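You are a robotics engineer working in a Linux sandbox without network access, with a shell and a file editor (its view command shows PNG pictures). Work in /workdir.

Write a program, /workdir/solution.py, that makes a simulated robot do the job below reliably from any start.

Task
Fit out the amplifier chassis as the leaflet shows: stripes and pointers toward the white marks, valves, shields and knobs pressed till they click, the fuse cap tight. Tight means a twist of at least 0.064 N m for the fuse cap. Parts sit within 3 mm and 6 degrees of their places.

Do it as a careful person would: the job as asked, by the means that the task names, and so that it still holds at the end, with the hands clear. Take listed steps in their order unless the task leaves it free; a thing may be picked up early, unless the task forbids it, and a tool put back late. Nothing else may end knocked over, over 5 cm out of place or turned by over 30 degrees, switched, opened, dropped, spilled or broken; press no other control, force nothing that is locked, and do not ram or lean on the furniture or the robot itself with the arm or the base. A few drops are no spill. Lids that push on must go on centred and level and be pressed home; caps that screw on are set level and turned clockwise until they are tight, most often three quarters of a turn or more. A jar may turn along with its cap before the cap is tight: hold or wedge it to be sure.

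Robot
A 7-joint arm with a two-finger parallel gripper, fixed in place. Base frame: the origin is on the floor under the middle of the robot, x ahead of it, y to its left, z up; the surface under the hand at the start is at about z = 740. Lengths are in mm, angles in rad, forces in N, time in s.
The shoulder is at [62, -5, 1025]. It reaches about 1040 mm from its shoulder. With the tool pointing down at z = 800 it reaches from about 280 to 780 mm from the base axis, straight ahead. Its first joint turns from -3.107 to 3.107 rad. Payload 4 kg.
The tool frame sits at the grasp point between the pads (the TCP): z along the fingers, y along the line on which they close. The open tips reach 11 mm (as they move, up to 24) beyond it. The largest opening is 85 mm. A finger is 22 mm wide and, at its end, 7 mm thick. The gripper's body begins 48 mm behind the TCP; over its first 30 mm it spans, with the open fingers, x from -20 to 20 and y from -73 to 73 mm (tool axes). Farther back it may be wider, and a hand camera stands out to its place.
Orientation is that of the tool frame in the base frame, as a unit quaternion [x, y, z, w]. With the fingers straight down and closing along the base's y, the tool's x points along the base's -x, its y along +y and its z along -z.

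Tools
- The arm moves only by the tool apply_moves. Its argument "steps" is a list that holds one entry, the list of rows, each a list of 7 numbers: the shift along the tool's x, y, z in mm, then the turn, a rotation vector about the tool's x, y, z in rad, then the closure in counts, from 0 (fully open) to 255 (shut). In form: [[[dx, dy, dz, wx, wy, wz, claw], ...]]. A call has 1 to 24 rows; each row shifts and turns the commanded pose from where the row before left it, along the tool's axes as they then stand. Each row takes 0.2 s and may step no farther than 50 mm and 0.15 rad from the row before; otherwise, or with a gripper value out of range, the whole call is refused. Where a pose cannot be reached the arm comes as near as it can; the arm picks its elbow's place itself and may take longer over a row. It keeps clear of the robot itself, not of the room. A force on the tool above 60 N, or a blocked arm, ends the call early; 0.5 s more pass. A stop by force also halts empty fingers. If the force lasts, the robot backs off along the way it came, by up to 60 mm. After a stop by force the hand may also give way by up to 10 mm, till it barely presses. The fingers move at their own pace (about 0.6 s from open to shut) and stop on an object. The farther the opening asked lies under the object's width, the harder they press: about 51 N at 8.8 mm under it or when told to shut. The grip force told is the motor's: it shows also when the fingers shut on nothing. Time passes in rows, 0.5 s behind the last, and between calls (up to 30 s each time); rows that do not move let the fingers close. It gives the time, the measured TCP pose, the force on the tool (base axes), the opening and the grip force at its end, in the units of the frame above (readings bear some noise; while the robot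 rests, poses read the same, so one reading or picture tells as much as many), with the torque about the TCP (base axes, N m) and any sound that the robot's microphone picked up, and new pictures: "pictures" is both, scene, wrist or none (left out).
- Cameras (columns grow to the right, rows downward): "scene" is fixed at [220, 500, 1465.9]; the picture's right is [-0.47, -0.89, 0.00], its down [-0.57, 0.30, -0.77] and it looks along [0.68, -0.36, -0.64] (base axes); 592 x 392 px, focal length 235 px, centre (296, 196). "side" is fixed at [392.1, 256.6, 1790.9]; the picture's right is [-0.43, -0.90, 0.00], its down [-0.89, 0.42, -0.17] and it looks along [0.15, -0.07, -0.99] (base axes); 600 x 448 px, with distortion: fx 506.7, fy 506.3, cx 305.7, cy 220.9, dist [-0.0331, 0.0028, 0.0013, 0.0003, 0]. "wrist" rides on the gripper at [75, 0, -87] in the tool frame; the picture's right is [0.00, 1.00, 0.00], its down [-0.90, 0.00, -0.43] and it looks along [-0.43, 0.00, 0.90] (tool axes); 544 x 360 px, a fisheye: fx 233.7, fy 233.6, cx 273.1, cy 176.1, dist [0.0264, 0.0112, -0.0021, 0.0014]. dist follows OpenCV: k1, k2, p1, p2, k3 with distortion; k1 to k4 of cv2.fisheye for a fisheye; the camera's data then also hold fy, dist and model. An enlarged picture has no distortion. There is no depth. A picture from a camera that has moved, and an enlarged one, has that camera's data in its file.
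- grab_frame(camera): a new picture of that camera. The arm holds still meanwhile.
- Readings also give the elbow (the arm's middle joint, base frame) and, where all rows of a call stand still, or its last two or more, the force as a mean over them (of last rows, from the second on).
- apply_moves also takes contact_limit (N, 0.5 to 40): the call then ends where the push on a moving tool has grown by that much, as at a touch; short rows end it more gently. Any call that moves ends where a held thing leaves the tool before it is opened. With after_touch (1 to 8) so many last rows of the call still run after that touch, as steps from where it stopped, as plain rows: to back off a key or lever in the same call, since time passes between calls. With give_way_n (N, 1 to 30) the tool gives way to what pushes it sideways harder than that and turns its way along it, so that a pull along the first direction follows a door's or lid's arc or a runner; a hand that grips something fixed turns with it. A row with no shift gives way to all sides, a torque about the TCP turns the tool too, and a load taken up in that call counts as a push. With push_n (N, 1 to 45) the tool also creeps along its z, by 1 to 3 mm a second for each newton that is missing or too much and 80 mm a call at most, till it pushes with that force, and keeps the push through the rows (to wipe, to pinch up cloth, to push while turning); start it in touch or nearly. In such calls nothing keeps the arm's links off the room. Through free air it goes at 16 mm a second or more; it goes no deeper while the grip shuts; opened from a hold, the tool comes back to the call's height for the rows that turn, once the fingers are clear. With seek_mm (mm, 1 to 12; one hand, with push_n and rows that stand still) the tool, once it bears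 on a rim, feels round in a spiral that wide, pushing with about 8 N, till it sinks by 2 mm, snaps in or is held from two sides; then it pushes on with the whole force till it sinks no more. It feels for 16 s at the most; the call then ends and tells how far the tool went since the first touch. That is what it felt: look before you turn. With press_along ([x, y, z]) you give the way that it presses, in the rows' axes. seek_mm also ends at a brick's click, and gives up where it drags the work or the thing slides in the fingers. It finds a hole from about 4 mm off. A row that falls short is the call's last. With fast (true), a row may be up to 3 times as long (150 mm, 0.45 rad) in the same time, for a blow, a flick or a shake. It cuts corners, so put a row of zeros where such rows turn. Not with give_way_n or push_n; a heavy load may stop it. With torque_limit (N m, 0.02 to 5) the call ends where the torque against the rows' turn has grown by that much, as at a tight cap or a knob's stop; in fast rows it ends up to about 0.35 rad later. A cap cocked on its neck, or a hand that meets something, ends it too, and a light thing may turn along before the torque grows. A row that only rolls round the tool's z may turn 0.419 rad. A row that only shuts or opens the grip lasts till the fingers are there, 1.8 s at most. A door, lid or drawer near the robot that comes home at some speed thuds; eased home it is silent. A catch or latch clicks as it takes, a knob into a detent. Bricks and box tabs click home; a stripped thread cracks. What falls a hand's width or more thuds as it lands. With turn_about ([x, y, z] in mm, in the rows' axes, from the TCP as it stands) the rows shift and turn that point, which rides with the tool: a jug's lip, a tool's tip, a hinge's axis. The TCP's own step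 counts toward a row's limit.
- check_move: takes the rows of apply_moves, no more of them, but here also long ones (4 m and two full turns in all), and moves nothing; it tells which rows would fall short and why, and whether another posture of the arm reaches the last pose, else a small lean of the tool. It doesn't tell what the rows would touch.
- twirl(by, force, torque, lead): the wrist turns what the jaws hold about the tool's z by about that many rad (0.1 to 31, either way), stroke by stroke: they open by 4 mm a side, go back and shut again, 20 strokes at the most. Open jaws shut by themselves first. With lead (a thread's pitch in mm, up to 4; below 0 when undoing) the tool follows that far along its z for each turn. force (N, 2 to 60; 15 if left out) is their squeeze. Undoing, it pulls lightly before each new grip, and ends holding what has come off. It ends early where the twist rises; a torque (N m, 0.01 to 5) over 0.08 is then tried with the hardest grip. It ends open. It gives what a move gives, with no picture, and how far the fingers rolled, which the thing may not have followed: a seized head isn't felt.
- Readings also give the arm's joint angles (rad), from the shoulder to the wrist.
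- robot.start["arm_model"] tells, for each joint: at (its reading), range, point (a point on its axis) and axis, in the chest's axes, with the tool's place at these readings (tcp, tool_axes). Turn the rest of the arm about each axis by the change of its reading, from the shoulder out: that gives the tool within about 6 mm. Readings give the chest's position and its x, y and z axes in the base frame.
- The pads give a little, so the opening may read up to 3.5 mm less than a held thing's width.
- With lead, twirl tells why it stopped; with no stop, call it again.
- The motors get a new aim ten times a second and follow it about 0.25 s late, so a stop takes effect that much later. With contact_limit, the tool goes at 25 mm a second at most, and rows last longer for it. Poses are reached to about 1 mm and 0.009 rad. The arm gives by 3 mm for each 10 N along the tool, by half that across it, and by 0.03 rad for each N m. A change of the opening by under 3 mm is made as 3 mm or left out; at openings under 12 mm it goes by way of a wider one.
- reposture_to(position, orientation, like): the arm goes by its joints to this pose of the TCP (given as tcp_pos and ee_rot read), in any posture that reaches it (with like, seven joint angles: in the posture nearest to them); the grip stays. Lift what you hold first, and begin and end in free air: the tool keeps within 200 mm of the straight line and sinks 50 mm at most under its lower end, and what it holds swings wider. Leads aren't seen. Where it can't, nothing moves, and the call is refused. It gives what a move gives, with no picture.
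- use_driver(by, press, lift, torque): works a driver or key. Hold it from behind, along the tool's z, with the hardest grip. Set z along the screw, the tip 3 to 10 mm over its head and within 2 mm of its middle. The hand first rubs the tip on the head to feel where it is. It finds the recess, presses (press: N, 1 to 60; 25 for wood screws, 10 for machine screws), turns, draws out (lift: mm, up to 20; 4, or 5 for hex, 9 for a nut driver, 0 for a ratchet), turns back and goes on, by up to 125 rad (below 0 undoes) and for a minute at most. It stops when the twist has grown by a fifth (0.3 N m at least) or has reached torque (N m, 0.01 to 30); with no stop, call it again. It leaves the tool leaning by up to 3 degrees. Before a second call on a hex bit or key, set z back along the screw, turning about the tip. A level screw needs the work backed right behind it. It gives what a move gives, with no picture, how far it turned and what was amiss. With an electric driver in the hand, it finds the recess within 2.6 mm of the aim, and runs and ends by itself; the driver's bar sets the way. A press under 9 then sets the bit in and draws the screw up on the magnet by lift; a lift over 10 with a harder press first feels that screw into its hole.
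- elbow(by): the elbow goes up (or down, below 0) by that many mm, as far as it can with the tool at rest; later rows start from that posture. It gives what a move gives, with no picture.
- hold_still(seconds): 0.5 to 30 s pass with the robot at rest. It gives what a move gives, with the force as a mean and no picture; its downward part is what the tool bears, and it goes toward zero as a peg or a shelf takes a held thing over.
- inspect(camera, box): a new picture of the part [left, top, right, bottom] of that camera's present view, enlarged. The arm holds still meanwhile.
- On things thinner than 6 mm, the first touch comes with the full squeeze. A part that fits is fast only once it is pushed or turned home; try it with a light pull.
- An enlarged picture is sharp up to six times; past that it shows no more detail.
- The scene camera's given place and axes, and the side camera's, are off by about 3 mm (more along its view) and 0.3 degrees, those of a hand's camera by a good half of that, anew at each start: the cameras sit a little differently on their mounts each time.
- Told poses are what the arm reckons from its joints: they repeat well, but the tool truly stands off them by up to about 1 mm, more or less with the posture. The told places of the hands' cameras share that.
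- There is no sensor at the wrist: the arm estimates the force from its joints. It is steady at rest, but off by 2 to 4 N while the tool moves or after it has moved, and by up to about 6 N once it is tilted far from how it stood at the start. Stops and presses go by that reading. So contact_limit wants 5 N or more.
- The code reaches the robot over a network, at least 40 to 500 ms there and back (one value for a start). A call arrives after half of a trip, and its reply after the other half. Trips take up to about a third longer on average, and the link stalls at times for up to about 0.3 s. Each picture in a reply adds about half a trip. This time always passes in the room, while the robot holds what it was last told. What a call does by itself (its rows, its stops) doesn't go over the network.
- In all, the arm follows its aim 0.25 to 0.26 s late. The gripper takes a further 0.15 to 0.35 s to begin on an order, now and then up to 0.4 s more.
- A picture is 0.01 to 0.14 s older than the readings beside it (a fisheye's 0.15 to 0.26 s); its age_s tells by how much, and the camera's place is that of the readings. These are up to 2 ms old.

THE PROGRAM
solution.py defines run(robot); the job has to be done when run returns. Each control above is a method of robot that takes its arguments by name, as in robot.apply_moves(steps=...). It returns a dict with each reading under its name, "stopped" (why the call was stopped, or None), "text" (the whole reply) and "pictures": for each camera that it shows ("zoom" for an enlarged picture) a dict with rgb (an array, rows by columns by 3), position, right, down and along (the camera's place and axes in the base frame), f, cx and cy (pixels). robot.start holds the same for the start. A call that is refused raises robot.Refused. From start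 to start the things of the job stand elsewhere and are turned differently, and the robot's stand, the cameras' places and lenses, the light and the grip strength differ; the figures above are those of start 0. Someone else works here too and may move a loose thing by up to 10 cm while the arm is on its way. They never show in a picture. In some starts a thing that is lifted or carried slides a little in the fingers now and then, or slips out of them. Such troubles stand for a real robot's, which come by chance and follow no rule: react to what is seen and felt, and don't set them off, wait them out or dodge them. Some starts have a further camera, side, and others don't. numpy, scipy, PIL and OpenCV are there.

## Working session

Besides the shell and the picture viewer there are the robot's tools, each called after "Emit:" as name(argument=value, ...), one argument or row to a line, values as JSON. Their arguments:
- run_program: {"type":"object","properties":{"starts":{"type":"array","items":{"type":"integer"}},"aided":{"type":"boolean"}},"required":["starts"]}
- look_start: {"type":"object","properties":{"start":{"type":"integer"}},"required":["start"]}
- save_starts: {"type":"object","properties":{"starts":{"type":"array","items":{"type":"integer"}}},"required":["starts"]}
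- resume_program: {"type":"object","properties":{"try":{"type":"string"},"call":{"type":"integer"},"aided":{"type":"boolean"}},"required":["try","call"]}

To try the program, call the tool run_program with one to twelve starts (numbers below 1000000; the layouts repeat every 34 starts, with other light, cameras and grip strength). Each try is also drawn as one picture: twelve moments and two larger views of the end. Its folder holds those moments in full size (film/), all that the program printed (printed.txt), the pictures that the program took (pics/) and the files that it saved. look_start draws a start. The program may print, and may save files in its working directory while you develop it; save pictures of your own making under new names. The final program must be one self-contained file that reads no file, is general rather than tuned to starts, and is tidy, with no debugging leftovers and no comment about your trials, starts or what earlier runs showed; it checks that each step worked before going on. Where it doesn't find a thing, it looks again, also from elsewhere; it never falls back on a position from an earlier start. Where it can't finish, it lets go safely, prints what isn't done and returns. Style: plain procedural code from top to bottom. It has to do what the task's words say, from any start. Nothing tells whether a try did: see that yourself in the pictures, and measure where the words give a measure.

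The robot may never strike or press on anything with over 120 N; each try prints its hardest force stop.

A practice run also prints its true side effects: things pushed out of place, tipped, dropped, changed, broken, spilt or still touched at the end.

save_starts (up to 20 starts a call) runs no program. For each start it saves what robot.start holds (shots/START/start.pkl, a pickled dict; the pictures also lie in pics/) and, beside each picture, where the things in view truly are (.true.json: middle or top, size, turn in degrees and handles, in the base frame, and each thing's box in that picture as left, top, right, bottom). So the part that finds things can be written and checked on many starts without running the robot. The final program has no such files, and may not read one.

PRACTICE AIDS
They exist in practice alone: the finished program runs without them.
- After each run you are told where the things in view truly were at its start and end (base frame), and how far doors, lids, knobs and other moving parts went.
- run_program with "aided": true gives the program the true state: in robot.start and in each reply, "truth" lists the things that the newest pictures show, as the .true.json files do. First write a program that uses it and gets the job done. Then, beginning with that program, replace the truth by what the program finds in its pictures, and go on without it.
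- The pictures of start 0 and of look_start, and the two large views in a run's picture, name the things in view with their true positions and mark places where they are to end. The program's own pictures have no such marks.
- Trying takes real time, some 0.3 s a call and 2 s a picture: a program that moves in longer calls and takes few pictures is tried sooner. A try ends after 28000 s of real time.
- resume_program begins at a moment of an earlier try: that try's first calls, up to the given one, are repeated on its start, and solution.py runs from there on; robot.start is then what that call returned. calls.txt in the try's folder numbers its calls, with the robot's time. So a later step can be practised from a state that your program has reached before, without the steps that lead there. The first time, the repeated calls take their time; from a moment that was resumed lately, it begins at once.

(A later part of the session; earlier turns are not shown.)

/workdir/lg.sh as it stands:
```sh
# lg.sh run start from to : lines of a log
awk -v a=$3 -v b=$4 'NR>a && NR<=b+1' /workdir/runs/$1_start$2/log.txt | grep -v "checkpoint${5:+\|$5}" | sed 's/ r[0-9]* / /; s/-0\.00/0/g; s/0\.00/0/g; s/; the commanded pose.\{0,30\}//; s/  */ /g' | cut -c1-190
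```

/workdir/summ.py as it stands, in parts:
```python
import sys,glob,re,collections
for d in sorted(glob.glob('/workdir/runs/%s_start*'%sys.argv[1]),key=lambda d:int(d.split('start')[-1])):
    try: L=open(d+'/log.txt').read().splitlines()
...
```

View /workdir/tmp/v.png

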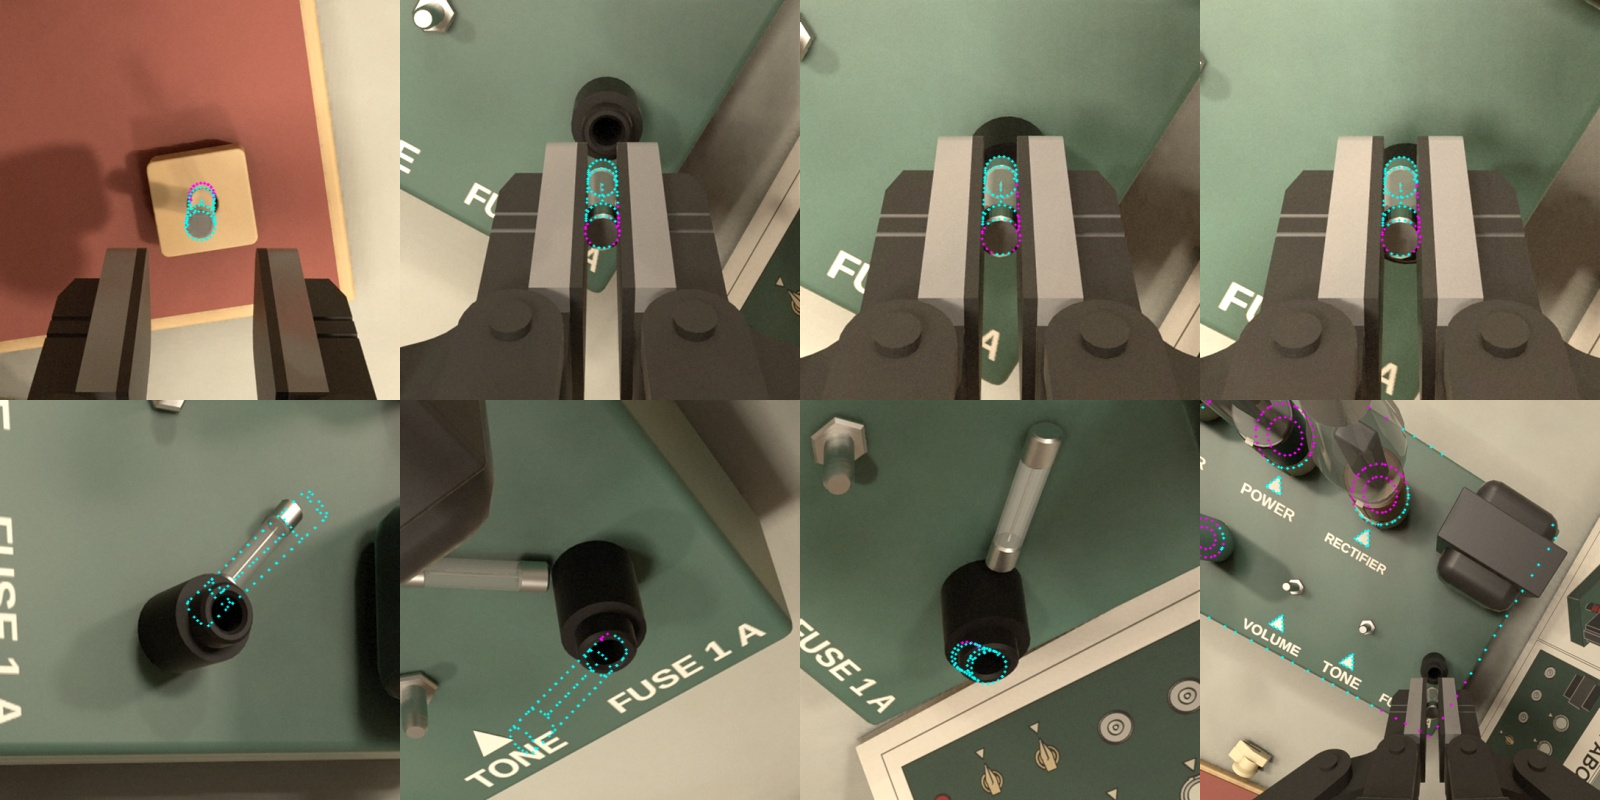

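```bash
cd /workdir; head -c 900 runs/019_start114/calls.txt; echo; tail -25 runs/019_start114/printed.txt | cut -c1-250; for r in 017_start17 019_start112 019_start114; do echo $r; grep ' grip ' runs/$r/log.txt | awk '{n=$1; s=$0; sub(/.* grip /,"",s); sub(/> <.*/,">",s); print n,s}' | sed 's/-0\.00/0/g; s/0\.00/0/g; s/  */ /g' | awk 'BEGIN{ORS=" | "}{print}' | cut -c1-4200; echo; done
```

```text
1 2.0 s apply_moves
2 6.8 s reposture_to
3 7.0 s inspect
4 10.9 s reposture_to
5 11.1 s inspect
6 15.2 s reposture_to
7 15.4 s inspect
8 19.1 s reposture_to
9 19.3 s inspect
10 32.1 s reposture_to
11 32.3 s inspect
12 40.6 s reposture_to
13 40.8 s inspect
14 47.4 s reposture_to
15 47.6 s inspect
16 50.4 s reposture_to
17 50.6 s inspect
18 55.2 s reposture_to
19 55.4 s inspect
20 60.5 s reposture_to
21 60.7 s inspect
22 64.0 s reposture_to
23 64.2 s inspect
24 69.9 s reposture_to
25 70.1 s inspect
26 72.1 s reposture_to
27 74.8 s reposture_to
28 77.6 s reposture_to
29 79.2 s reposture_to
30 79.8 s inspect
31 84.9 s reposture_to
32 86.5 s inspect
33 118.3 s reposture_to
34 118.7 s inspect
35 121.0 s reposture_to
36 123.8 s reposture_to
37 126.5 s reposture_to
38 126.9 s inspect
39 131.9 s reposture_to
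40 136.3 s reposture_to
41 136.8 s inspect
42 141.1 s reposture_to
43 141.6 s inspect
44 
Not done: the fuse at (143, -35) on the chassis.
Not done: the cap at (143, -35) on the chassis.
Not done: the knob at (36, -35) on the chassis.
017_start17
#91 rectifier [0.25 0.22] <-0.1 -0.4 0.4 z(0.01 0.01 1.00) yaw-0.0> | #96 rectifier [0.06 0.2 ] <10.5 10.7 15.5 z(-0.26 -0.25 0.93) yaw-2.0> | #98 rectifier [0.25 0.23] <-0.1 0.4 0.3 z(0 0 1.00) yaw0.0> | #103 rectifier [0.05 0.13] <5.3 5.3 -19.8 z(-0.31 -0.31 0.90) yaw-3.0> | #121 power [0.46 0.36] <-0.1 0.3 -1.0 z(0 -0.03 1.00) yaw0.0> | #131 power [0.41 0.39] <-1.0 1.9 -0.9 z(0.03 -0.09 1.00) yaw0.1> | #136 power [0.44 0.47] <3.2 -11.0 -5.9 z(-0.07 0.26 0.96) yaw0.5> | #146 power [0.37 0.37] <-0.5 0.6 0.6 z(0.05 -0.03 1.00) yaw0.0> | #171 rectifier [0.1 0.08] <-0.0 0.1 1.8 z(0 0 1.00) yaw0.0> | #179 rectifier [0.37 0.3 ] <-0.5 -0.4 0.8 z(0 0 1.00) yaw-0.0> | #190 preamp [0.34 0.28] <0.1 0.1 -0.5 z(0 0 1.00) yaw-0.0> | #214 preamp [0.33 0.31] <-1.1 -0.6 0.8 z(0 0 1.00) yaw0.0> | #240 preamp [0.31 0.3 ] <-0.1 -1.0 -1.2 z(0 0 1.00) yaw-0.0> | #251 shield [0.51 0.42] <1.3 0.1 1.0 z(-0.01 0 1.00) yaw0.0> | #264 shield [0.55 0.47] <-0.6 0.5 0.5 z(0 0 1.00) yaw0.0> | #274 shield [0.39 0.33] <-0.3 0.4 -2.1 z(0.02 -0.03 1.00) yaw0.0> | #283 shield [0.62 0.52] <-0.1 -0.4 -2.2 z(0 -0.03 1.00) yaw-0.0> | #354 knob [0.44 0.39] <-0.1 0.0 -1.0 z(0 -0.01 1.00) yaw-0.0> | #363 knob [0.43 0.37] <-0.1 -0.2 -0.8 z(0 0.01 1.00) yaw-0.0> | 

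019_start112
#110 power [0.35 0.28] <-1.1 0.4 0.5 z(0 0 1.00) yaw0.0> | #127 power [0.38 0.41] <-0.8 -0.5 -4.5 z(0.01 0.08 1.00) yaw-0.0> | #136 power [0.4 0.36] <-0.9 0.3 0.0 z(0 0 1.00) yaw0.0> | #149 preamp [0.34 0.29] <-0.6 -0.2 0.0 z(0 0 1.00) yaw0.0> | #162 preamp [0.26 0.29] <0.1 7.3 -9.4 z(0 -0.18 0.98) yaw-0.0> | #166 preamp [0.33 0.35] <-0.7 -3.9 7.6 z(0 -0.01 1.00) yaw-0.0> | #181 preamp [0.3 0.29] <-0.9 0.2 -0.1 z(0 0 1.00) yaw0.0> | #193 preamp [0.59 0.45] <-0.2 -0.7 -1.7 z(0 0 1.00) yaw-0.0> | #200 preamp [0.31 0.33] <2.8 1.6 -2.1 z(0.01 0 1.00) yaw-0.0> | #206 preamp [0.49 0.44] <-0.2 0.4 -0.0 z(0 0 1.00) yaw-0.0> | #208 preamp [0.55 0.45] <-0.3 0.3 0.1 z(0 0 1.00) yaw-0.0> | #221 shield [0.6 0.54] <1.1 1.2 -1.1 z(-0.01 0 1.00) yaw-0.0> | #237 shield [0.43 0.4 ] <-1.3 0.0 -0.7 z(0 -0.01 1.00) yaw0.0> | #249 shield [0.49 0.42] <0.1 -0.8 -0.4 z(0 0.01 1.00) yaw-0.0> | #259 shield [0.65 0.56] <-0.6 0.8 0.3 z(0.01 0 1.00) yaw0.0> | #265 shield [0.63 0.51] <-0.3 0.2 0.2 z(0.01 0 1.00) yaw-0.0> | #267 shield [0.7 0.57] <-0.1 0.0 0.0 z(0 0 1.00) yaw-0.0> | #281 shield [0.66 0.55] <-0.2 -1.2 -0.5 z(0 0 1.00) yaw-0.0> | #289 shield [0.75 0.64] <-0.6 1.3 -0.6 z(0.01 0 1.00) yaw0.0> | #304 fuse [0.07 0.23] <13.9 -14.3 22.6 z(-0.35 0.35 0.87) yaw4.1> | #639 knob [0.63 0.55] <-0.2 -0.9 0.0 z(0 0 1.00) yaw-0.0> | #645 knob [0.68 0.58] <-0.0 -0.1 0.1 z(0 0 1.00) yaw-0.0> | #651 knob [0.69 0.56] <0.0 -0.1 0.1 z(0 0 1.00) yaw-0.0> | #657 knob [0.68 0.56] <-0.0 -0.0 0.1 z(0 0 1.00) yaw-0.0> | #667 knob [0.59 0.47] <-0.3 -0.9 0.1 z(-0.01 0 1.00) yaw-0.0> | #673 knob [0.67 0.58] <0.2 -0.2 0.2 z(-0.01 0 1.00) yaw-0.0> | #685 knob [0.37 0.32] <-1.0 0.9 0.6 z(0 0 1.00) yaw-0.0> | #692 knob [0.58 0.52] <-0.8 -0.8 0.1 z(0 0 1.00) yaw0.0> | #698 knob [0.69 0.61] <0.0 -0.3 0.2 z(0 0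 1.00) yaw0.0> | #704 knob [0.67 0.59] <0.0 -0.0 0.2 z(0 0 1.00) yaw0.0> | #710 knob [0.68 0.58] <0.0 0.0 0.2 z(0 0 1.00) yaw-0.0> | #720 knob [0.64 0.53] <-0.9 -0.9 0.1 z(0 0 1.00) yaw0.0> | #725 knob [0.7 0.59] <0.0 -0.3 0.2 z(0 0 1.00) yaw0.0> | #731 knob [0.71 0.6 ] <0.0 -0.0 0.2 z(0 0 1.00) yaw0.0> | #736 knob [0.73 0.59] <0.0 -0.0 0.2 z(0 0 1.00) yaw0.0> | #746 knob [0.49 0.46] <-0.5 -0.8 0.1 z(-0.01 0 1.00) yaw-0.0> | #751 knob [0.61 0.58] <0.0 -0.4 0.3 z(-0.01 0 1.00) yaw-0.0> | #757 knob [0.62 0.58] <0.1 -0.0 0.2 z(0 0 1.00) yaw-0.0> | #763 knob [0.72 0.56] <0.0 0.0 0.1 z(0 0 1.00) yaw-0.0> | #773 knob [0.61 0.53] <-0.8 -1.0 -0.0 z(0 0 1.00) yaw0.0> | #779 knob [0.67 0.55] <-0.0 -0.3 0.2 z(0 0 1.00) yaw-0.0> | #785 knob [0.67 0.56] <0.0 -0.0 0.1 z(0 0 1.00) yaw-0.0> | #791 knob [0.7 0.58] <0.0 -0.0 0.1 z(0 0 1.00) yaw-0.0> | #801 knob [0.47 0.33] <-0.3 -1.0 -0.2 z(0 0 1.00) yaw0.0> | #804 knob [0.56 0.45] <-0.1 -0.3 0.0 z(0 0 1.00) yaw0.0> | #807 knob [0.56 0.46] <0.0 -0.0 0.0 z(0 0 1.00) yaw0.0> | #810 knob [0.55 0.45] <0.0 0.0 0.0 z(0 0 1.00) yaw0.0> | #822 knob [0.47 0.38] <-0.8 -0.9 -0.4 z(0 0 1.00) yaw0.0> | #825 knob [0.54 0.44] <-0.2 -0.3 -0.0 z(0 0 1.00) yaw0.0> | #829 knob [0.5 0.46] <-0.0 -0.1 0.0 z(0 0 1.00) yaw0.0> | #831 knob [0.53 0.49] <0.0 -0.0 0.0 z(0 0 1.00) yaw0.0> | #834 knob [0.53 0.47] <-0.0 -0.0 0.0 z(0 0 1.00) yaw0.0> | #838 knob [0.47 0.43] <0.0 0.0 0.0 z(0 0 1.00) yaw0.0> | #846 knob [0.14 0.47] <-1.5 -0.9 -5.4 z(0.07 0 1.00) yaw0.0> | #849 knob [0.54 0.44] <0.0 -0.1 0.2 z(0 0 1.00) yaw0.0> | #852 knob [0.55 0.44] <-0.0 -0.0 0.2 z(0 0 1.00) yaw0.0> | #860 knob [0.75 0.62] <0.1 1.0 0.1 z(0 0 1.00) yaw-0.0> | #864 knob [0.78 0.62] <0.1 0.3 -0.1 z(0 0 1.00) yaw-0.0> | #868 knob [0.78 0.62] <0.1 0.1 -0.1 z(0 0 1.00) yaw-0.0> | #872 knob [0.8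 0.65] <0.0 0.0 -0.1 z(0 0 1.00) yaw-0.0> | #885 knob [0.92 0.75] <0.3 -0.9 0.5 z(0 0 1.00) yaw-0.0> | #892 knob [0.37 0.29] <0.3 -0.6 -1.7 z(-0.01 0 1.00) yaw0.0> | #905 knob [0.31 0.17] <0.1 -0.3 1.1 z(0 0 1.00) yaw0.1> | #912 knob [0.46 0.38] <-0.7 0.6 -1.2 z(0 0 1.00) yaw0.0> | #919 knob [0.6 0.52] <-0.3 -0.9 0.1 z(0.01 0 1.00) yaw-0.0> | #925 knob [0.59 0.56] <0.0 -0.2 0.3 z(0.01 0 1.00) yaw0.0> | #939 knob [0.52 0.49] <-0.4 -0.9 -0.0 z(0 0 1.00) yaw0.0> | 

019_start114
#50 rectifier [0.2 0.17] <-0.2 1.6 0.3 z(0 -0.01 1.00) yaw-0.0> | #56 rectifier [0.17 0.19] <-0.2 -1.6 -1.2 z(0 0.04 1.00) yaw0.0> | #58 rectifier [0.25 0.18] <0.1 1.3 0.0 z(0 -0.02 1.00) yaw-0.0> | #65 rectifier [0.15 0.17] <-0.1 -1.1 -0.7 z(0 0.02 1.00) yaw-0.0> | #67 rectifier [0.18 0.18] <-0.3 7.0 5.8 z(0 -0.17 0.99) yaw0.0> | #75 rectifier [0.16 0.16] <-0.0 0.1 0.0 z(0 0 1.00) yaw-0.0> | #77 rectifier [0.18 0.19] <0.3 4.4 1.0 z(0 -0.07 1.00) yaw0.0> | #84 rectifier [0.15 0.12] <-0.5 -2.0 0.0 z(0 0.02 1.00) yaw-0.0> | #98 rectifier [0.4 0.32] <0.1 -0.5 0.1 z(0 0 1.00) yaw-0.0> | #104 rectifier [0.37 0.34] <0.1 0.2 0.1 z(0 0 1.00) yaw-0.0> | #106 rectifier [0.38 0.35] <0.0 -0.2 0.0 z(0 0 1.00) yaw-0.0> | #113 rectifier [0.33 0.3 ] <0.3 -0.4 -0.1 z(0 0.01 1.00) yaw0.0> | #115 rectifier [0.37 0.32] <0.3 -0.5 -0.1 z(0 0 1.00) yaw-0.0> | #128 rectifier [0.11 0.24] <0.5 -8.2 -7.3 z(0 -0.01 1.00) yaw0.0> | #130 rectifier [0.22 0.23] <0.5 -1.8 -3.1 z(0 0.05 1.00) yaw0.0> | #141 rectifier [0.24 0.29] <-0.1 8.1 16.3 z(0 0.01 1.00) yaw0.0> | #156 rectifier [0.08 0.13] <-0.1 8.4 -17.8 z(0 -0.11 0.99) yaw0.0> | #160 rectifier [0.17 0.14] <0.2 0.3 0.0 z(0 0 1.00) yaw-0.0> | #162 rectifier [0.09 0.12] <0.7 -9.1 3.4 z(0 0.08 1.00) yaw0.0> | #166 rectifier [0.16 0.13] <0.1 -0.0 0.0 z(0 0 1.00) yaw-0.0> | #168 rectifier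 [0.1 0.11] <0.6 -5.4 6.5 z(0 -0.04 1.00) yaw0.0> | #172 rectifier [0.16 0.12] <0.0 0.0 -0.0 z(0 0 1.00) yaw-0.0> | #174 rectifier [0.16 0.14] <-0.2 -0.4 0.1 z(0 0 1.00) yaw0.0> | #178 rectifier [0.16 0.13] <0.1 0.3 0.0 z(0 0 1.00) yaw-0.0> | #197 power [0.48 0.41] <-0.3 1.0 0.8 z(0 0 1.00) yaw-0.0> | #221 rectifier [0.06 0.12] <4.1 7.3 7.1 z(-0.05 -0.08 1.00) yaw-0.1> | #234 rectifier [0.45 0.45] <-0.1 -0.6 0.6 z(0 0.01 1.00) yaw0.0> | #241 rectifier [0.37 0.36] <0.4 -0.2 -0.3 z(0 0 1.00) yaw-0.0> | #243 rectifier [0.45 0.4 ] <-0.0 -0.6 0.2 z(0 0 1.00) yaw0.0> | #260 power [0.51 0.44] <-0.3 1.4 0.3 z(0 0 1.00) yaw0.0> | #268 power [0.59 0.5 ] <-0.8 1.1 0.2 z(0 0 1.00) yaw-0.0> | #283 preamp [0.41 0.33] <0.2 -0.0 0.2 z(0 0 1.00) yaw0.0> | #296 preamp [0.28 0.25] <0.6 0.4 0.3 z(0 0 1.00) yaw0.0> | #309 preamp [0.27 0.35] <-0.2 10.7 -1.0 z(0 -0.20 0.98) yaw-0.0> | #320 preamp [0.42 0.34] <-0.1 -0.1 0.3 z(0 0.01 1.00) yaw0.0> | #333 preamp [0.5 0.41] <-0.3 0.1 0.5 z(0 0 1.00) yaw-0.0> | #340 preamp [0.42 0.37] <-0.7 -0.1 -0.5 z(0 0 1.00) yaw-0.0> | #363 shield [0.69 0.56] <-1.2 -0.1 -1.0 z(0.01 0 1.00) yaw0.0> | #375 shield [0.54 0.54] <-0.5 1.3 -0.4 z(0 -0.02 1.00) yaw0.0> | #383 shield [0.43 0.38] <-0.3 -0.3 0.3 z(0.01 0 1.00) yaw0.0> | #399 shield [0.74 0.6 ] <-0.5 0.1 -0.9 z(0.03 0 1.00) yaw0.0> | #412 shield [0.48 0.49] <0.2 0.1 -3.3 z(0.01 0 1.00) yaw-0.0> | #422 fuse [0.35 0.38] <-4.5 -2.9 -14.3 z(-0.02 -0.01 1.00) yaw-0.0> | #428 fuse [0.47 0.4 ] <-0.1 -0.2 0.1 z(0 0 1.00) yaw-0.0> | #430 fuse [0.46 0.4 ] <0.0 -0.0 0.0 z(0 0 1.00) yaw-0.0> | #434 fuse [0.45 0.38] <-0.1 -0.0 0.1 z(0 0 1.00) yaw-0.0> | #684 knob [0.14 0.19] <-4.4 0.1 21.2 z(0.62 0 0.79) yaw-0.0> | #704 knob [0.89 0.81] <0.2 0.2 0.4 z(-0.02 0 1.00) yaw-0.1> | #740 knob [0.24 0.2 ] <0.0 -0.1 -1.0 z(-0.01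 0 1.00) yaw-0.0> | #753 knob [0.25 0.21] <-0.3 0.7 0.1 z(0 0 1.00) yaw-0.0> | #764 knob [0.34 0.26] <0.2 0.2 0.0 z(0 0 1.00) yaw-0.1> | 
```

```bash
cd /workdir; cat > nsheet.py <<'E'
import sys,glob,cv2,numpy as np
# nsheet.py cols run_start:n,n,n ...
cols=int(sys.argv[1]); T=[]
for a in sys.argv[2:]:
    d,ns=a.split(':'); d=glob.glob('/workdir/runs/'+d.replace('_','_start'))[0]
    for n in ns.split(','):
        im=cv2.imread('%s/n%03d.jpg'%(d,int(n)))
        for k in range(im.shape[1]//400):
            t=im[:,400*k:400*k+400].copy(); cv2.putText(t,n,(4,20),0,.6,(0,0,255),2); T.append(t)
while len(T)%cols: T.append(T[0]*0)
cv2.imwrite('/workdir/tmp/v.png',np.vstack([np.hstack(T[i:i+cols]) for i in range(0,len(T),cols)]))
E
python3 nsheet.py 4 019_114:50,67,98,128,156,221,234,309 017_17:91,103 019_112:162,304
```

```text
(no output)
```

View /workdir/tmp/v.png

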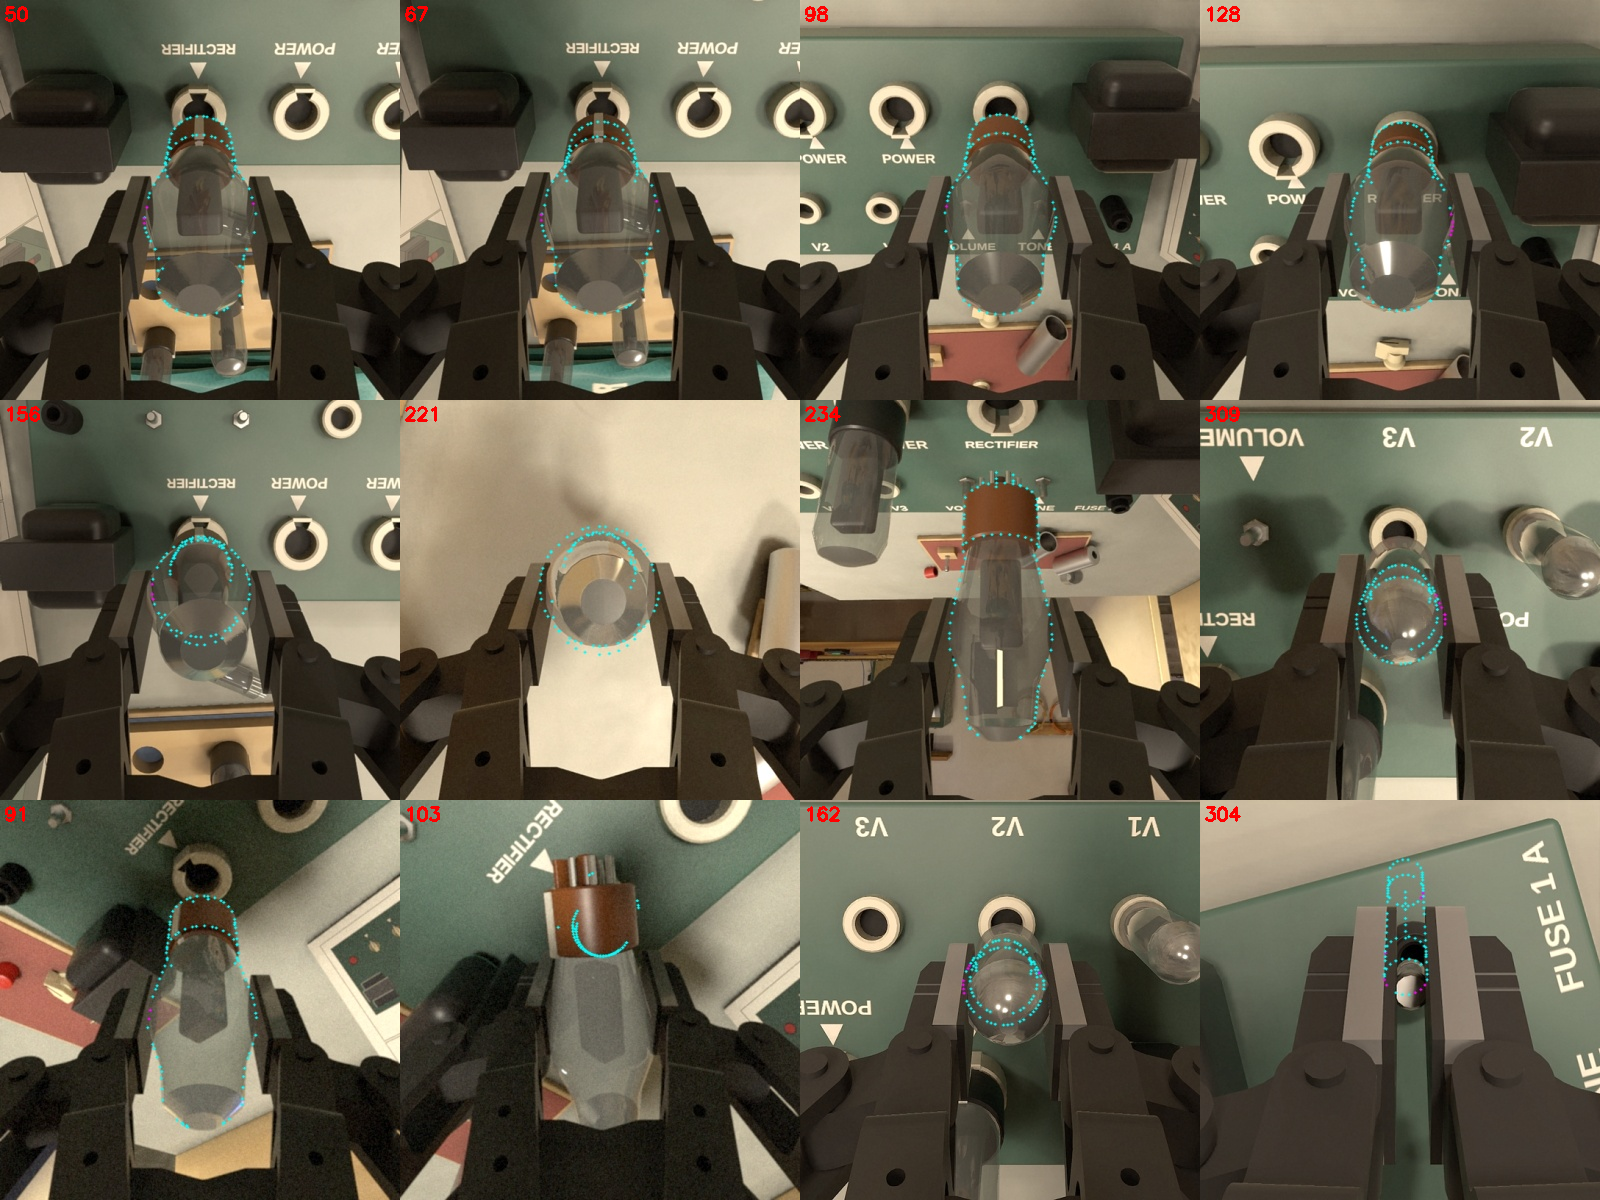

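```bash
cd /workdir; sh lg.sh 019 114 46 125 "xx" | cut -c1-150 | head -75; echo ...; sh lg.sh 019 114 232 258 xx | cut -c1-150
```

```text
#46 c152 t626 stripe [0. 2.12 0. ] [-0.87 0.95 -0.34]
#47 c152 t626 plan rectifier 1.98 0,0 <0.0 0.0 79.9 z(0 0 -1.00) yaw-90.0> 61,42
#48 c155 t632 still there rectifier 0.24 0.47 <270.1 -541.4 749.4 z(-0.01 0 1.00) yaw43.1>
#49 c160 t642 gripped rectifier 37.60 38.40
#50 c164 t650 grip rectifier [0.2 0.17] <-0.2 1.6 0.3 z(0 -0.01 1.00) yaw-0.0> <444.1 -446.0 827.0 z(0 0.01 1.00) yaw131.6>
#51 c165 t650 chassis [0.72] [0.72] [ 0.03 0.35 -0.05] <516.0 -462.4 787.0 z(0 0 1.00) yaw131.8>
#52 c170 t658 touched 8.74
#53 c171 t660 lean 10 [-0.2 -0.1 -0.5] [-0.6, 0.8, 7.7] 
#54 c172 t662 lean 17 [ 0.3 0. -1.1] [-1.7, 0.3, 12.1] 
#55 c173 t663 lean 24 [ 0. 0. -2.4] [-1.6, 1.1, 17.9] 
#56 c175 t665 grip rectifier [0.17 0.19] <-0.2 -1.6 -1.2 z(0 0.04 1.00) yaw0.0> <445.7 -443.8 792.2 z(-0.03 -0.03 1.00) yaw131.6>
#57 c175 t665 height False <0.3 -1.4 5.3 z(0 0.04 1.00) yaw-0.2>
#58 c177 t667 grip rectifier [0.25 0.18] <0.1 1.3 0.0 z(0 -0.02 1.00) yaw-0.0> <444.9 -444.5 832.1 z(-0.02 -0.02 1.00) yaw131.8>
#59 c178 t667 chassis [0.72] [0.73] [-0.01 -0.02 -0.05] <516.3 -462.2 787.0 z(0 0 1.00) yaw131.8>
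#60 c183 t676 touched 9.32
#61 c184 t695 sought 5.74 None [0.5, 0.7, -3.3]
#62 c186 t698 lean 10 [ 0. -0.1 0.1] [-2.1, -5.5, 7.5] 
#63 c187 t700 lean 17 [-0.2 0. 0.1] [-2.3, -4.5, 13.0] 
#64 c188 t701 lean 24 [-0.3 0.3 -0.6] [-2.4, -4.2, 17.3] 
#65 c190 t702 grip rectifier [0.15 0.17] <-0.1 -1.1 -0.7 z(0 0.02 1.00) yaw-0.0> <446.6 -443.4 791.5 z(-0.02 0 1.00) yaw131.6>
#66 c190 t702 height False <0.2 -2.3 4.5 z(0.01 0.02 1.00) yaw-0.2>
#67 c192 t705 grip rectifier [0.18 0.18] <-0.3 7.0 5.8 z(0 -0.17 0.99) yaw0.0> <442.7 -445.3 837.0 z(0.10 0.10 0.99) yaw131.9>
#68 c193 t705 chassis [0.7] [0.73] [-0.06 0.31 0.01] <516.1 -462.5 787.1 z(0 0 1.00) yaw131.8>
#69 c198 t713 touched 14.74
#70 c199 t718 sought 9.53 stopped in row 1: it sank and bears again, or is held from two sides
#71 c201 t722 lean 10 [-0.3 0. -0.1] [2.0, -1.6, 9.0] 
#72 c202 t723 lean 17 [-0.1 -0.2 -0.2] [0.9, -1.7, 13.1] 
#73 c203 t724 lean 24 [-0.4 -0.3 -1.7] [0.5, -1.6, 16.6] 
#74 c204 t726 lean 24 [-0.5 -0.3 -2. ] [0.3, -1.3, 18.1] 
#75 c206 t728 grip rectifier [0.16 0.16] <-0.0 0.1 0.0 z(0 0 1.00) yaw-0.0> <441.6 -448.6 794.7 z(0 -0.01 1.00) yaw131.5>
#76 c206 t728 height False <-0.1 4.6 7.8 z(-0.01 0.01 1.00) yaw-0.3>
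#77 c208 t730 grip rectifier [0.18 0.19] <0.3 4.4 1.0 z(0 -0.07 1.00) yaw0.0> <437.4 -451.0 825.8 z(0.06 0.03 1.00) yaw131.7>
#78 c209 t730 chassis [0.7] [0.73] [-0.1 0.4 0.03] <516.1 -462.5 787.1 z(0 0 1.00) yaw131.8>
#79 c213 t737 touched 15.34
#80 c214 t754 sought 15.85 None [-1.8, -5.4, 0.4]
#81 c216 t758 lean 10 [-0.2 0.2 0. ] [2.0, -0.3, 9.2] 
#82 c217 t760 lean 17 [0.4 0.2 0. ] [0.9, 0.0, 13.7] 
#83 c218 t762 lean 24 [0.2 0.4 0. ] [0.8, 0.4, 19.3] 
#84 c220 t763 grip rectifier [0.15 0.12] <-0.5 -2.0 0.0 z(0 0.02 1.00) yaw-0.0> <442.3 -448.9 803.0 z(-0.01 -0.01 1.00) yaw132.0>
#85 c220 t763 height False <-1.2 4.2 15.9 z(0 0.01 1.00) yaw0.1>
Trying again: the rectifier would not go into its seat.
#87 c236 t796 examine rectifier 0.44 <490.3 -98.6 740.4 z(0 0 1.00) yaw156.0>
#89 c237 t799 stripe [1.69 0. 0. ] [ 0.98 -0.85 -1. ]
#90 c237 t799 stripe [1.22 0. 0. ] [ 0.63 -0.44 -0.68]
#91 c240 t805 stripe [1.22 0. 0. 0. ] [ 0.63 -0.44 -0.68 0.45]
#92 c245 t815 stripe [1.22 0. 0. 0. 0. ] [ 0.63 -0.44 -0.68 0.45 0.07]
#93 c250 t825 stripe [1.22 0. 0. 0. 0. 0.67] [ 0.63 -0.44 -0.68 0.45 0.07 0.45]
#94 c255 t835 stripe [1.22 0. 0. 0. 0. 0.67 0. ] [ 0.63 -0.44 -0.68 0.45 0.07 0.45 0.07]
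#95 c260 t845 plan rectifier 1.96 0,2 <0.0 0.0 79.9 z(0 0 -1.00) yaw90.0> 61,42
#96 c264 t855 still there rectifier 0.28 0.48 <490.3 -98.7 740.8 z(0 0 1.00) yaw164.7>
#97 c270 t866 gripped rectifier 38.00 38.40
#98 c274 t872 grip rectifier [0.4 0.32] <0.1 -0.5 0.1 z(0 0 1.00) yaw-0.0> <445.2 -444.7 827.5 z(0 0 1.00) yaw131.9>
#99 c275 t872 chassis [0.64] [0.52] [0.09 0.24 0.02] <516.1 -462.3 787.1 z(0 0 1.00) yaw131.8>
#100 c280 t881 touched 7.00
#101 c281 t883 lean 10 [-0.1 0.2 -0.1] [1.2, 0.4, 5.8] 
#102 c282 t885 lean 17 [ 0.1 0.2 -0.8] [1.3, -0.2, 9.9] 
#103 c283 t886 lean 24 [-0.1 -0.2 -1.5] [0.9, 0.4, 14.8] 
#104 c285 t888 grip rectifier [0.37 0.34] <0.1 0.2 0.1 z(0 0 1.00) yaw-0.0> <444.1 -445.2 793.3 z(-0.01 0 1.00) yaw131.7>
#105 c285 t888 height False <0.3 0.3 6.0 z(0 0 1.00) yaw0.0>
#106 c287 t890 grip rectifier [0.38 0.35] <0.0 -0.2 0.0 z(0 0 1.00) yaw-0.0> <444.7 -444.9 833.1 z(0 0 1.00) yaw131.8>
#107 c288 t890 chassis [0.64] [0.55] [ 0.05 0.45 -0.02] <515.9 -462.5 787.0 z(0 0 1.00) yaw131.8>
#108 c293 t899 touched 6.70
#109 c294 t917 sought 5.52 None [-0.9, 0.7, -1.5]
#110 c296 t920 lean 10 [0.3 0.1 0. ] [2.9, -5.5, 8.8] 
#111 c297 t922 lean 17 [ 0. 0. -0.2] [2.0, -5.6, 14.1] 
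#112 c298 t923 lean 24 [-0.2 0.3 -1.1] [1.9, -5.6, 18.3] 
#113 c300 t925 grip rectifier [0.33 0.3 ] <0.3 -0.4 -0.1 z(0 0.01 1.00) yaw0.0> <444.7 -445.1 792.5 z(-0.02 0.01 1.00) yaw132.1>
#114 c300 t925 height False <-0.1 -0.6 5.1 z(0.02 0.01 1.00) yaw0.4>
#115 c302 t927 grip rectifier [0.37 0.32] <0.3 -0.5 -0.1 z(0 0 1.00) yaw-0.0> <442.1 -439.8 829.1 z(-0.01 -0.01 1.00) yaw132.3>
#116 c303 t927 chassis [0.65] [0.59] [ 0.11 0.35 -0.01] <516.0 -462.4 787.1 z(0 0 1.00) yaw131.8>
#117 c308 t936 touched 8.13
#118 c309 t954 sought 3.65 None [-1.2, -4.1, -3.3]
#119 c311 t957 lean 10 [-0.2 -0.4 0. ] [3.3, -0.7, 8.5] 
#120 c312 t959 lean 17 [-0.6 -0.4 0. ] [3.0, -0.9, 13.3] 
#121 c313 t960 lean 24 [-1.9 -1.3 -0.3] [2.5, -1.2, 17.3] 
...
#232 c617 t1556 still there rectifier 0.33 0.78 <576.0 -21.3 740.8 z(0 0 1.00) yaw179.6>
#233 c623 t1566 gripped rectifier 38.90 38.40
#234 c627 t1572 grip rectifier [0.45 0.45] <-0.1 -0.6 0.6 z(0 0.01 1.00) yaw0.0> <444.4 -445.2 837.4 z(-0.01 0 1.00) yaw131.7>
#235 c628 t1572 chassis [0.57] [0.6] [ 0.13 0.84 -0.05] <515.6 -462.7 787.0 z(0 0 1.00) yaw131.8>
#236 c633 t1581 touched 10.35
#237 c634 t1583 lean 10 [ 0. -0.3 -2.4] [4.0, 2.0, 5.4] 
#238 c635 t1584 lean 10 [-0.1 -0.2 -3. ] [3.6, 2.2, 8.0] 
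#239 c636 t1586 lean 17 [-0.4 -0.5 -4. ] [2.4, 3.0, 12.6] 
#240 c637 t1588 lean 24 [-0.1 -0.1 -4.8] [3.3, 3.3, 17.6] 
#241 c639 t1589 grip rectifier [0.37 0.36] <0.4 -0.2 -0.3 z(0 0 1.00) yaw-0.0> <443.6 -445.3 791.5 z(0 0 1.00) yaw131.8>
#242 c639 t1589 height False <0.7 -0.3 5.3 z(0 0.01 1.00) yaw0.0>
#243 c641 t1592 grip rectifier [0.45 0.4 ] <-0.0 -0.6 0.2 z(0 0 1.00) yaw0.0> <443.0 -445.6 831.2 z(-0.01 -0.01 1.00) yaw131.6>
#244 c642 t1592 chassis [0.55] [0.62] [ 0.14 0.92 -0.07] <515.5 -462.7 787.0 z(0 0 1.00) yaw131.8>
#245 c647 t1600 touched 8.60
#246 c648 t1618 sought 5.65 None [0.2, -0.9, -2.5]
#247 c650 t1621 lean 10 [-0.7 -0.2 -0.1] [3.9, 3.5, 8.7] 
#248 c651 t1622 lean 17 [-1. -0.2 -0.2] [2.9, 3.2, 13.1] 
#249 c652 t1624 lean 24 [-1.8 -1. -3.8] [2.7, 0.9, 13.0] snap
#250 c653 t1625 height True <0.2 0.8 1.8 z(-0.01 0.01 1.00) yaw1.5>
#252 c656 t1630 stripe [1.22 0. 0. ] [ 0.63 -0.44 -0.68]
#253 c661 t1640 stripe [1.22 0. 0. 0.67] [ 0.63 -0.44 -0.68 0.45]
#254 c665 t1650 stripe [1.22 0. 0. 0.67 0. ] [ 0.63 -0.44 -0.68 0.45 0.07]
#255 c669 t1658 stripe [1.22 0. 0. 0.67 0. 0.02] [ 0.63 -0.44 -0.68 0.45 0.07 0.45]
#256 c673 t1667 stripe [1.22 0. 0. 0.67 0. 0.02 0. ] [ 0.63 -0.44 -0.68 0.45 0.07 0.45 0.07]
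#257 c678 t1677 plan power 4.65 0,0 <0.0 0.0 67.9 z(0 0 -1.00) yaw-90.0> None
#258 c682 t1688 still there power 0.41 0.69 <317.9 -589.2 750.0 z(0 0 1.00) yaw3.7>
```

```bash
cd /workdir; sh lg.sh 019 112 618 675 "candidate\|refit" | cut -c1-150 | head -50; echo; sh lg.sh 019 114 668 712 "candidate\|refit\|lean" | cut -c1-170
```

```text
#620 c2389 t6228 examine fuse 0.57 <547.6 -94.8 742.8 z(0.71 0.71 0.01) yaw127.4>
#621 c2389 t6228 plan knob -0.64 0,219 <-13.9 -3.4 31.0 z(0.50 0 -0.87) yaw0.0> 90,-35
#622 c2396 t6249 still there knob 0.65 0.87 <588.3 -305.2 739.9 z(0 0 1.00) yaw-25.3>
#623 c2409 t6278 examine knob 0.56 <588.9 -305.0 739.8 z(0.01 0 1.00) yaw-26.6>
Trying again: the hand met something on its way to the knob.
#626 c2410 t6281 plan knob -0.18 0,220 <-10.4 -3.4 33.0 z(0.50 0 -0.87) yaw0.0> 90,-35
#627 c2416 t6294 still there knob 0.67 0.81 <588.5 -305.5 740.1 z(0.01 0.01 1.00) yaw-26.4>
#628 c2430 t6325 examine knob 0.63 <589.4 -305.0 739.4 z(0 -0.02 1.00) yaw-28.0>
Trying again: the hand met something on its way to the knob.
#631 c2431 t6327 plan knob -0.62 0,219 <-13.9 -3.4 31.0 z(0.50 0 -0.87) yaw0.0> 90,-35
#632 c2435 t6337 still there knob 0.66 0.67 <589.2 -305.5 739.8 z(-0.01 -0.02 1.00) yaw-27.9>
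#633 c2448 t6367 examine knob 0.56 <589.9 -305.3 740.0 z(0 0 1.00) yaw-30.4>
Trying again: the hand met something on its way to the knob.
#636 c2449 t6370 plan knob -1.79 0,221 <-5.4 -3.4 36.0 z(0.50 0 -0.87) yaw0.0> 90,-35
#637 c2455 t6384 still there knob 0.64 0.70 <589.8 -305.9 740.4 z(-0.01 0 1.00) yaw-30.3>
#638 c2461 t6392 gripped knob 30.80 30.50
#639 c2466 t6402 grip knob [0.63 0.55] <-0.2 -0.9 0.0 z(0 0 1.00) yaw-0.0> <677.8 -612.9 824.8 z(0 0 1.00) yaw-29.6>
#640 c2467 t6402 chassis [0.02] [0.08] [-0. 0. -0.] <616.5 -538.8 785.6 z(0 0 1.00) yaw-29.5>
#641 c2474 t6416 REFUSED reposture_to it found no way there; nothing moved [-0.74 0.62 0.04 1.28 1.06 0.56 0.31] [-1.06 0.36 0. 1.98 1.76 -0.39 0. ]
#643 c2478 t6421 REFUSED reposture_to it found no way there; nothing moved [-1.04 0.36 0.04 1.97 1.76 -0.41 0.01] [-0.94 0.82 0.02 1.15 0.79 0.31 0.2 
#644 c2479 t6421 REFUSED reposture_to it found no way there; nothing moved [-1.04 0.36 0.04 1.97 1.76 -0.41 0.01] [-0.99 0.59 0.03 1.56 1.27 -0.05 0.1
#645 c2484 t6435 grip knob [0.68 0.58] <-0.0 -0.1 0.1 z(0 0 1.00) yaw-0.0> <678.3 -612.2 825.0 z(-0.01 0 1.00) yaw-29.5>
#646 c2485 t6435 chassis [0.02] [0.07] [0. 0. 0.] <616.5 -538.8 785.6 z(0 0 1.00) yaw-29.5>
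#647 c2492 t6449 REFUSED reposture_to it found no way there; nothing moved [-0.73 0.63 0.03 1.27 1.07 0.55 0.3 ] [-1.06 0.36 0. 1.98 1.76 -0.39 0. ]
#649 c2496 t6454 REFUSED reposture_to it found no way there; nothing moved [-1.03 0.36 0.04 1.98 1.74 -0.41 0.03] [-0.94 0.83 0.02 1.15 0.77 0.32 0.21
#650 c2497 t6454 REFUSED reposture_to it found no way there; nothing moved [-1.03 0.36 0.04 1.98 1.74 -0.41 0.03] [-0.99 0.59 0.03 1.56 1.25 -0.05 0.1
#651 c2502 t6467 grip knob [0.69 0.56] <0.0 -0.1 0.1 z(0 0 1.00) yaw-0.0> <678.6 -612.3 825.3 z(0 0 1.00) yaw-29.4>
#652 c2503 t6467 chassis [0.02] [0.07] [ 0. -0. 0.] <616.5 -538.8 785.6 z(0 0 1.00) yaw-29.5>
#653 c2510 t6481 REFUSED reposture_to it found no way there; nothing moved [-0.75 0.63 0.02 1.27 1.07 0.56 0.3 ] [-1.06 0.36 0. 1.98 1.76 -0.39 0. ]
#655 c2514 t6486 REFUSED reposture_to it found no way there; nothing moved [-1.04 0.36 0.03 1.98 1.75 -0.4 0.01] [-0.94 0.83 0.01 1.14 0.78 0.32 0.2 ]
#656 c2515 t6486 REFUSED reposture_to it found no way there; nothing moved [-1.04 0.36 0.03 1.98 1.75 -0.4 0.01] [-0.99 0.59 0.02 1.56 1.27 -0.04 0.1 
#657 c2520 t6499 grip knob [0.68 0.56] <-0.0 -0.0 0.1 z(0 0 1.00) yaw-0.0> <678.2 -612.2 825.5 z(-0.01 0 1.00) yaw-29.5>
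#658 c2521 t6499 chassis [0.02] [0.07] [-0. 0. -0.] <616.5 -538.8 785.6 z(0 0 1.00) yaw-29.5>
#659 c2528 t6513 REFUSED reposture_to it found no way there; nothing moved [-0.74 0.62 0.03 1.28 1.08 0.55 0.28] [-1.06 0.36 0. 1.98 1.76 -0.39 0. ]
Trying again: the knob would not go into its seat.
#662 c2544 t6558 examine knob 0.50 <553.6 -285.2 739.5 z(0.02 -0.01 1.00) yaw16.0>
#664 c2545 t6561 plan knob -0.13 0,221 <-5.4 -3.4 36.0 z(0.50 0 -0.87) yaw0.0> 90,-35
#665 c2550 t6572 still there knob 0.67 0.62 <553.8 -285.7 739.8 z(0.01 -0.01 1.00) yaw16.1>
#666 c2556 t6580 gripped knob 30.80 30.50
#667 c2561 t6590 grip knob [0.59 0.47] <-0.3 -0.9 0.1 z(-0.01 0 1.00) yaw-0.0> <677.9 -612.7 826.0 z(-0.02 0.01 1.00) yaw-29.5>
#668 c2562 t6590 chassis [0.02] [0.07] [-0. 0. -0.] <616.5 -538.8 785.6 z(0 0 1.00) yaw-29.5>
#669 c2569 t6603 REFUSED reposture_to it found no way there; nothing moved [-0.73 0.63 0.04 1.27 1.06 0.56 0.3 ] [-1.06 0.36 0. 1.98 1.76 -0.39 0. ]
#671 c2573 t6608 REFUSED reposture_to it found no way there; nothing moved [-1.04 0.36 0.03 1.98 1.76 -0.41 0.01] [-0.94 0.84 0.02 1.12 0.79 0.34 0.19
#672 c2574 t6608 REFUSED reposture_to it found no way there; nothing moved [-1.04 0.36 0.03 1.98 1.76 -0.41 0.01] [-0.99 0.6 0.02 1.55 1.27 -0.04 0.1 
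#673 c2579 t6622 grip knob [0.67 0.58] <0.2 -0.2 0.2 z(-0.01 0 1.00) yaw-0.0> <678.2 -612.4 825.7 z(-0.01 0.01 1.00) yaw-29.5>
#674 c2580 t6622 chassis [0.02] [0.07] [0. 0. 0.] <616.5 -538.8 785.6 z(0 0 1.00) yaw-29.5>
#675 c2587 t6635 REFUSED reposture_to it found no way there; nothing moved [-0.73 0.63 0.04 1.28 1.07 0.55 0.3 ] [-1.06 0.36 0. 1.98 1.76 -0.39 0. ]

#670 c2223 t5829 examine fuse 0.19 <331.1 -714.5 760.9 z(-0.43 -0.62 -0.65) yaw178.7>
#671 c2223 t5829 plan knob 1.57 0,50 <0.0 11.5 36.0 z(0 -0.26 -0.97) yaw-90.0> 90,-35
#672 c2228 t5843 still there knob 0.63 0.52 <734.8 -213.9 748.2 z(0.02 -0.01 1.00) yaw75.2>
#673 c2234 t5852 gripped knob 10.40 9.40
#674 c2237 t5855 STOP reposture_to the held thing left the tool.2 -284.2 868. ] [ 1.8 -2.8 -0.5] [-0.54 0.83 -0.05 1.21 -0.12 0.9 0.62]
Trying again: the knob slipped out of the fingers.
#678 c2248 t5882 still there knob 0.40 1.84 <639.3 -285.1 749.5 z(-0.80 -0.56 -0.23) yaw-150.4>
#680 c2255 t5907 examine knob 0.54 <594.7 -362.7 751.1 z(0.87 0.45 -0.22) yaw148.3>
#681 c2255 t5907 plan knob 1.03 0,342 <23.2 -3.4 17.4 z(-0.97 0 0.26) yaw180.0> None
#682 c2259 t5938 still there knob 0.32 1.05 <639.4 -285.1 750.6 z(-0.80 -0.55 -0.21) yaw-149.8>
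#683 c2265 t5948 gripped knob 30.80 30.50
#684 c2270 t5957 grip knob [0.14 0.19] <-4.4 0.1 21.2 z(0.62 0 0.79) yaw-0.0> <613.0 -1.1 772.9 z(-0.45 -0.78 0.44) yaw59.7>
#685 c2272 t5964 put down -2.69
#686 c2283 t5996 examine knob 0.09 <620.1 13.5 757.7 z(0.03 -0.69 -0.73) yaw-64.9>
Trying again: the knob did not stay where it was put.
#691 c2300 t6036 examine knob 0.44 <635.5 31.4 749.8 z(-0.14 -0.97 -0.20) yaw-102.2>
#692 c2300 t6036 plan knob -1.40 0,380 <20.0 -3.4 25.3 z(-0.71 0 -0.71) yaw0.0> None
#693 c2304 t6065 still there knob 0.53 0.31 <635.6 31.1 749.8 z(-0.14 -0.97 -0.21) yaw-101.9>
#694 c2310 t6075 gripped knob 30.80 30.50
#695 c2314 t6083 STOP reposture_to the held thing left the tool -78.8 845.3] [ 4.1 -1.7 0. ] [-0.54 0.9 0.01 1.42 -0.64 1.34 -0.6 ]
Trying again: the knob slipped out of the fingers.
#700 c2332 t6133 examine knob 0.57 <545.2 -177.2 750.3 z(-0.72 0.66 -0.21) yaw133.0>
#701 c2332 t6133 plan knob -0.42 0,343 <21.2 -3.4 10.4 z(-0.97 0 0.26) yaw180.0> None
#702 c2337 t6172 still there knob 0.72 0.54 <545.2 -176.9 750.7 z(-0.72 0.66 -0.21) yaw133.6>
#703 c2343 t6182 gripped knob 30.80 30.50
#704 c2347 t6189 grip knob [0.89 0.81] <0.2 0.2 0.4 z(-0.02 0 1.00) yaw-0.1> <543.4 -270.1 781.1 z(0.48 0.84 -0.23) yaw60.5>
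#705 c2349 t6195 put down -0.54
#706 c2359 t6215 examine knob 0.55 <543.0 -271.9 750.0 z(0.47 0.86 -0.21) yaw57.0>
#708 c2359 t6215 plan knob -0.27 0,388 <16.9 -3.4 29.0 z(-0.50 0 -0.87) yaw0.0> None
#709 c2364 t6244 still there knob 0.50 0.65 <542.7 -271.6 749.6 z(0.47 0.86 -0.21) yaw57.0>
#710 c2378 t6276 examine knob 0.54 <543.2 -272.0 750.2 z(0.47 0.86 -0.21) yaw57.3>
Trying again: the hand met something on its way to the knob.
```

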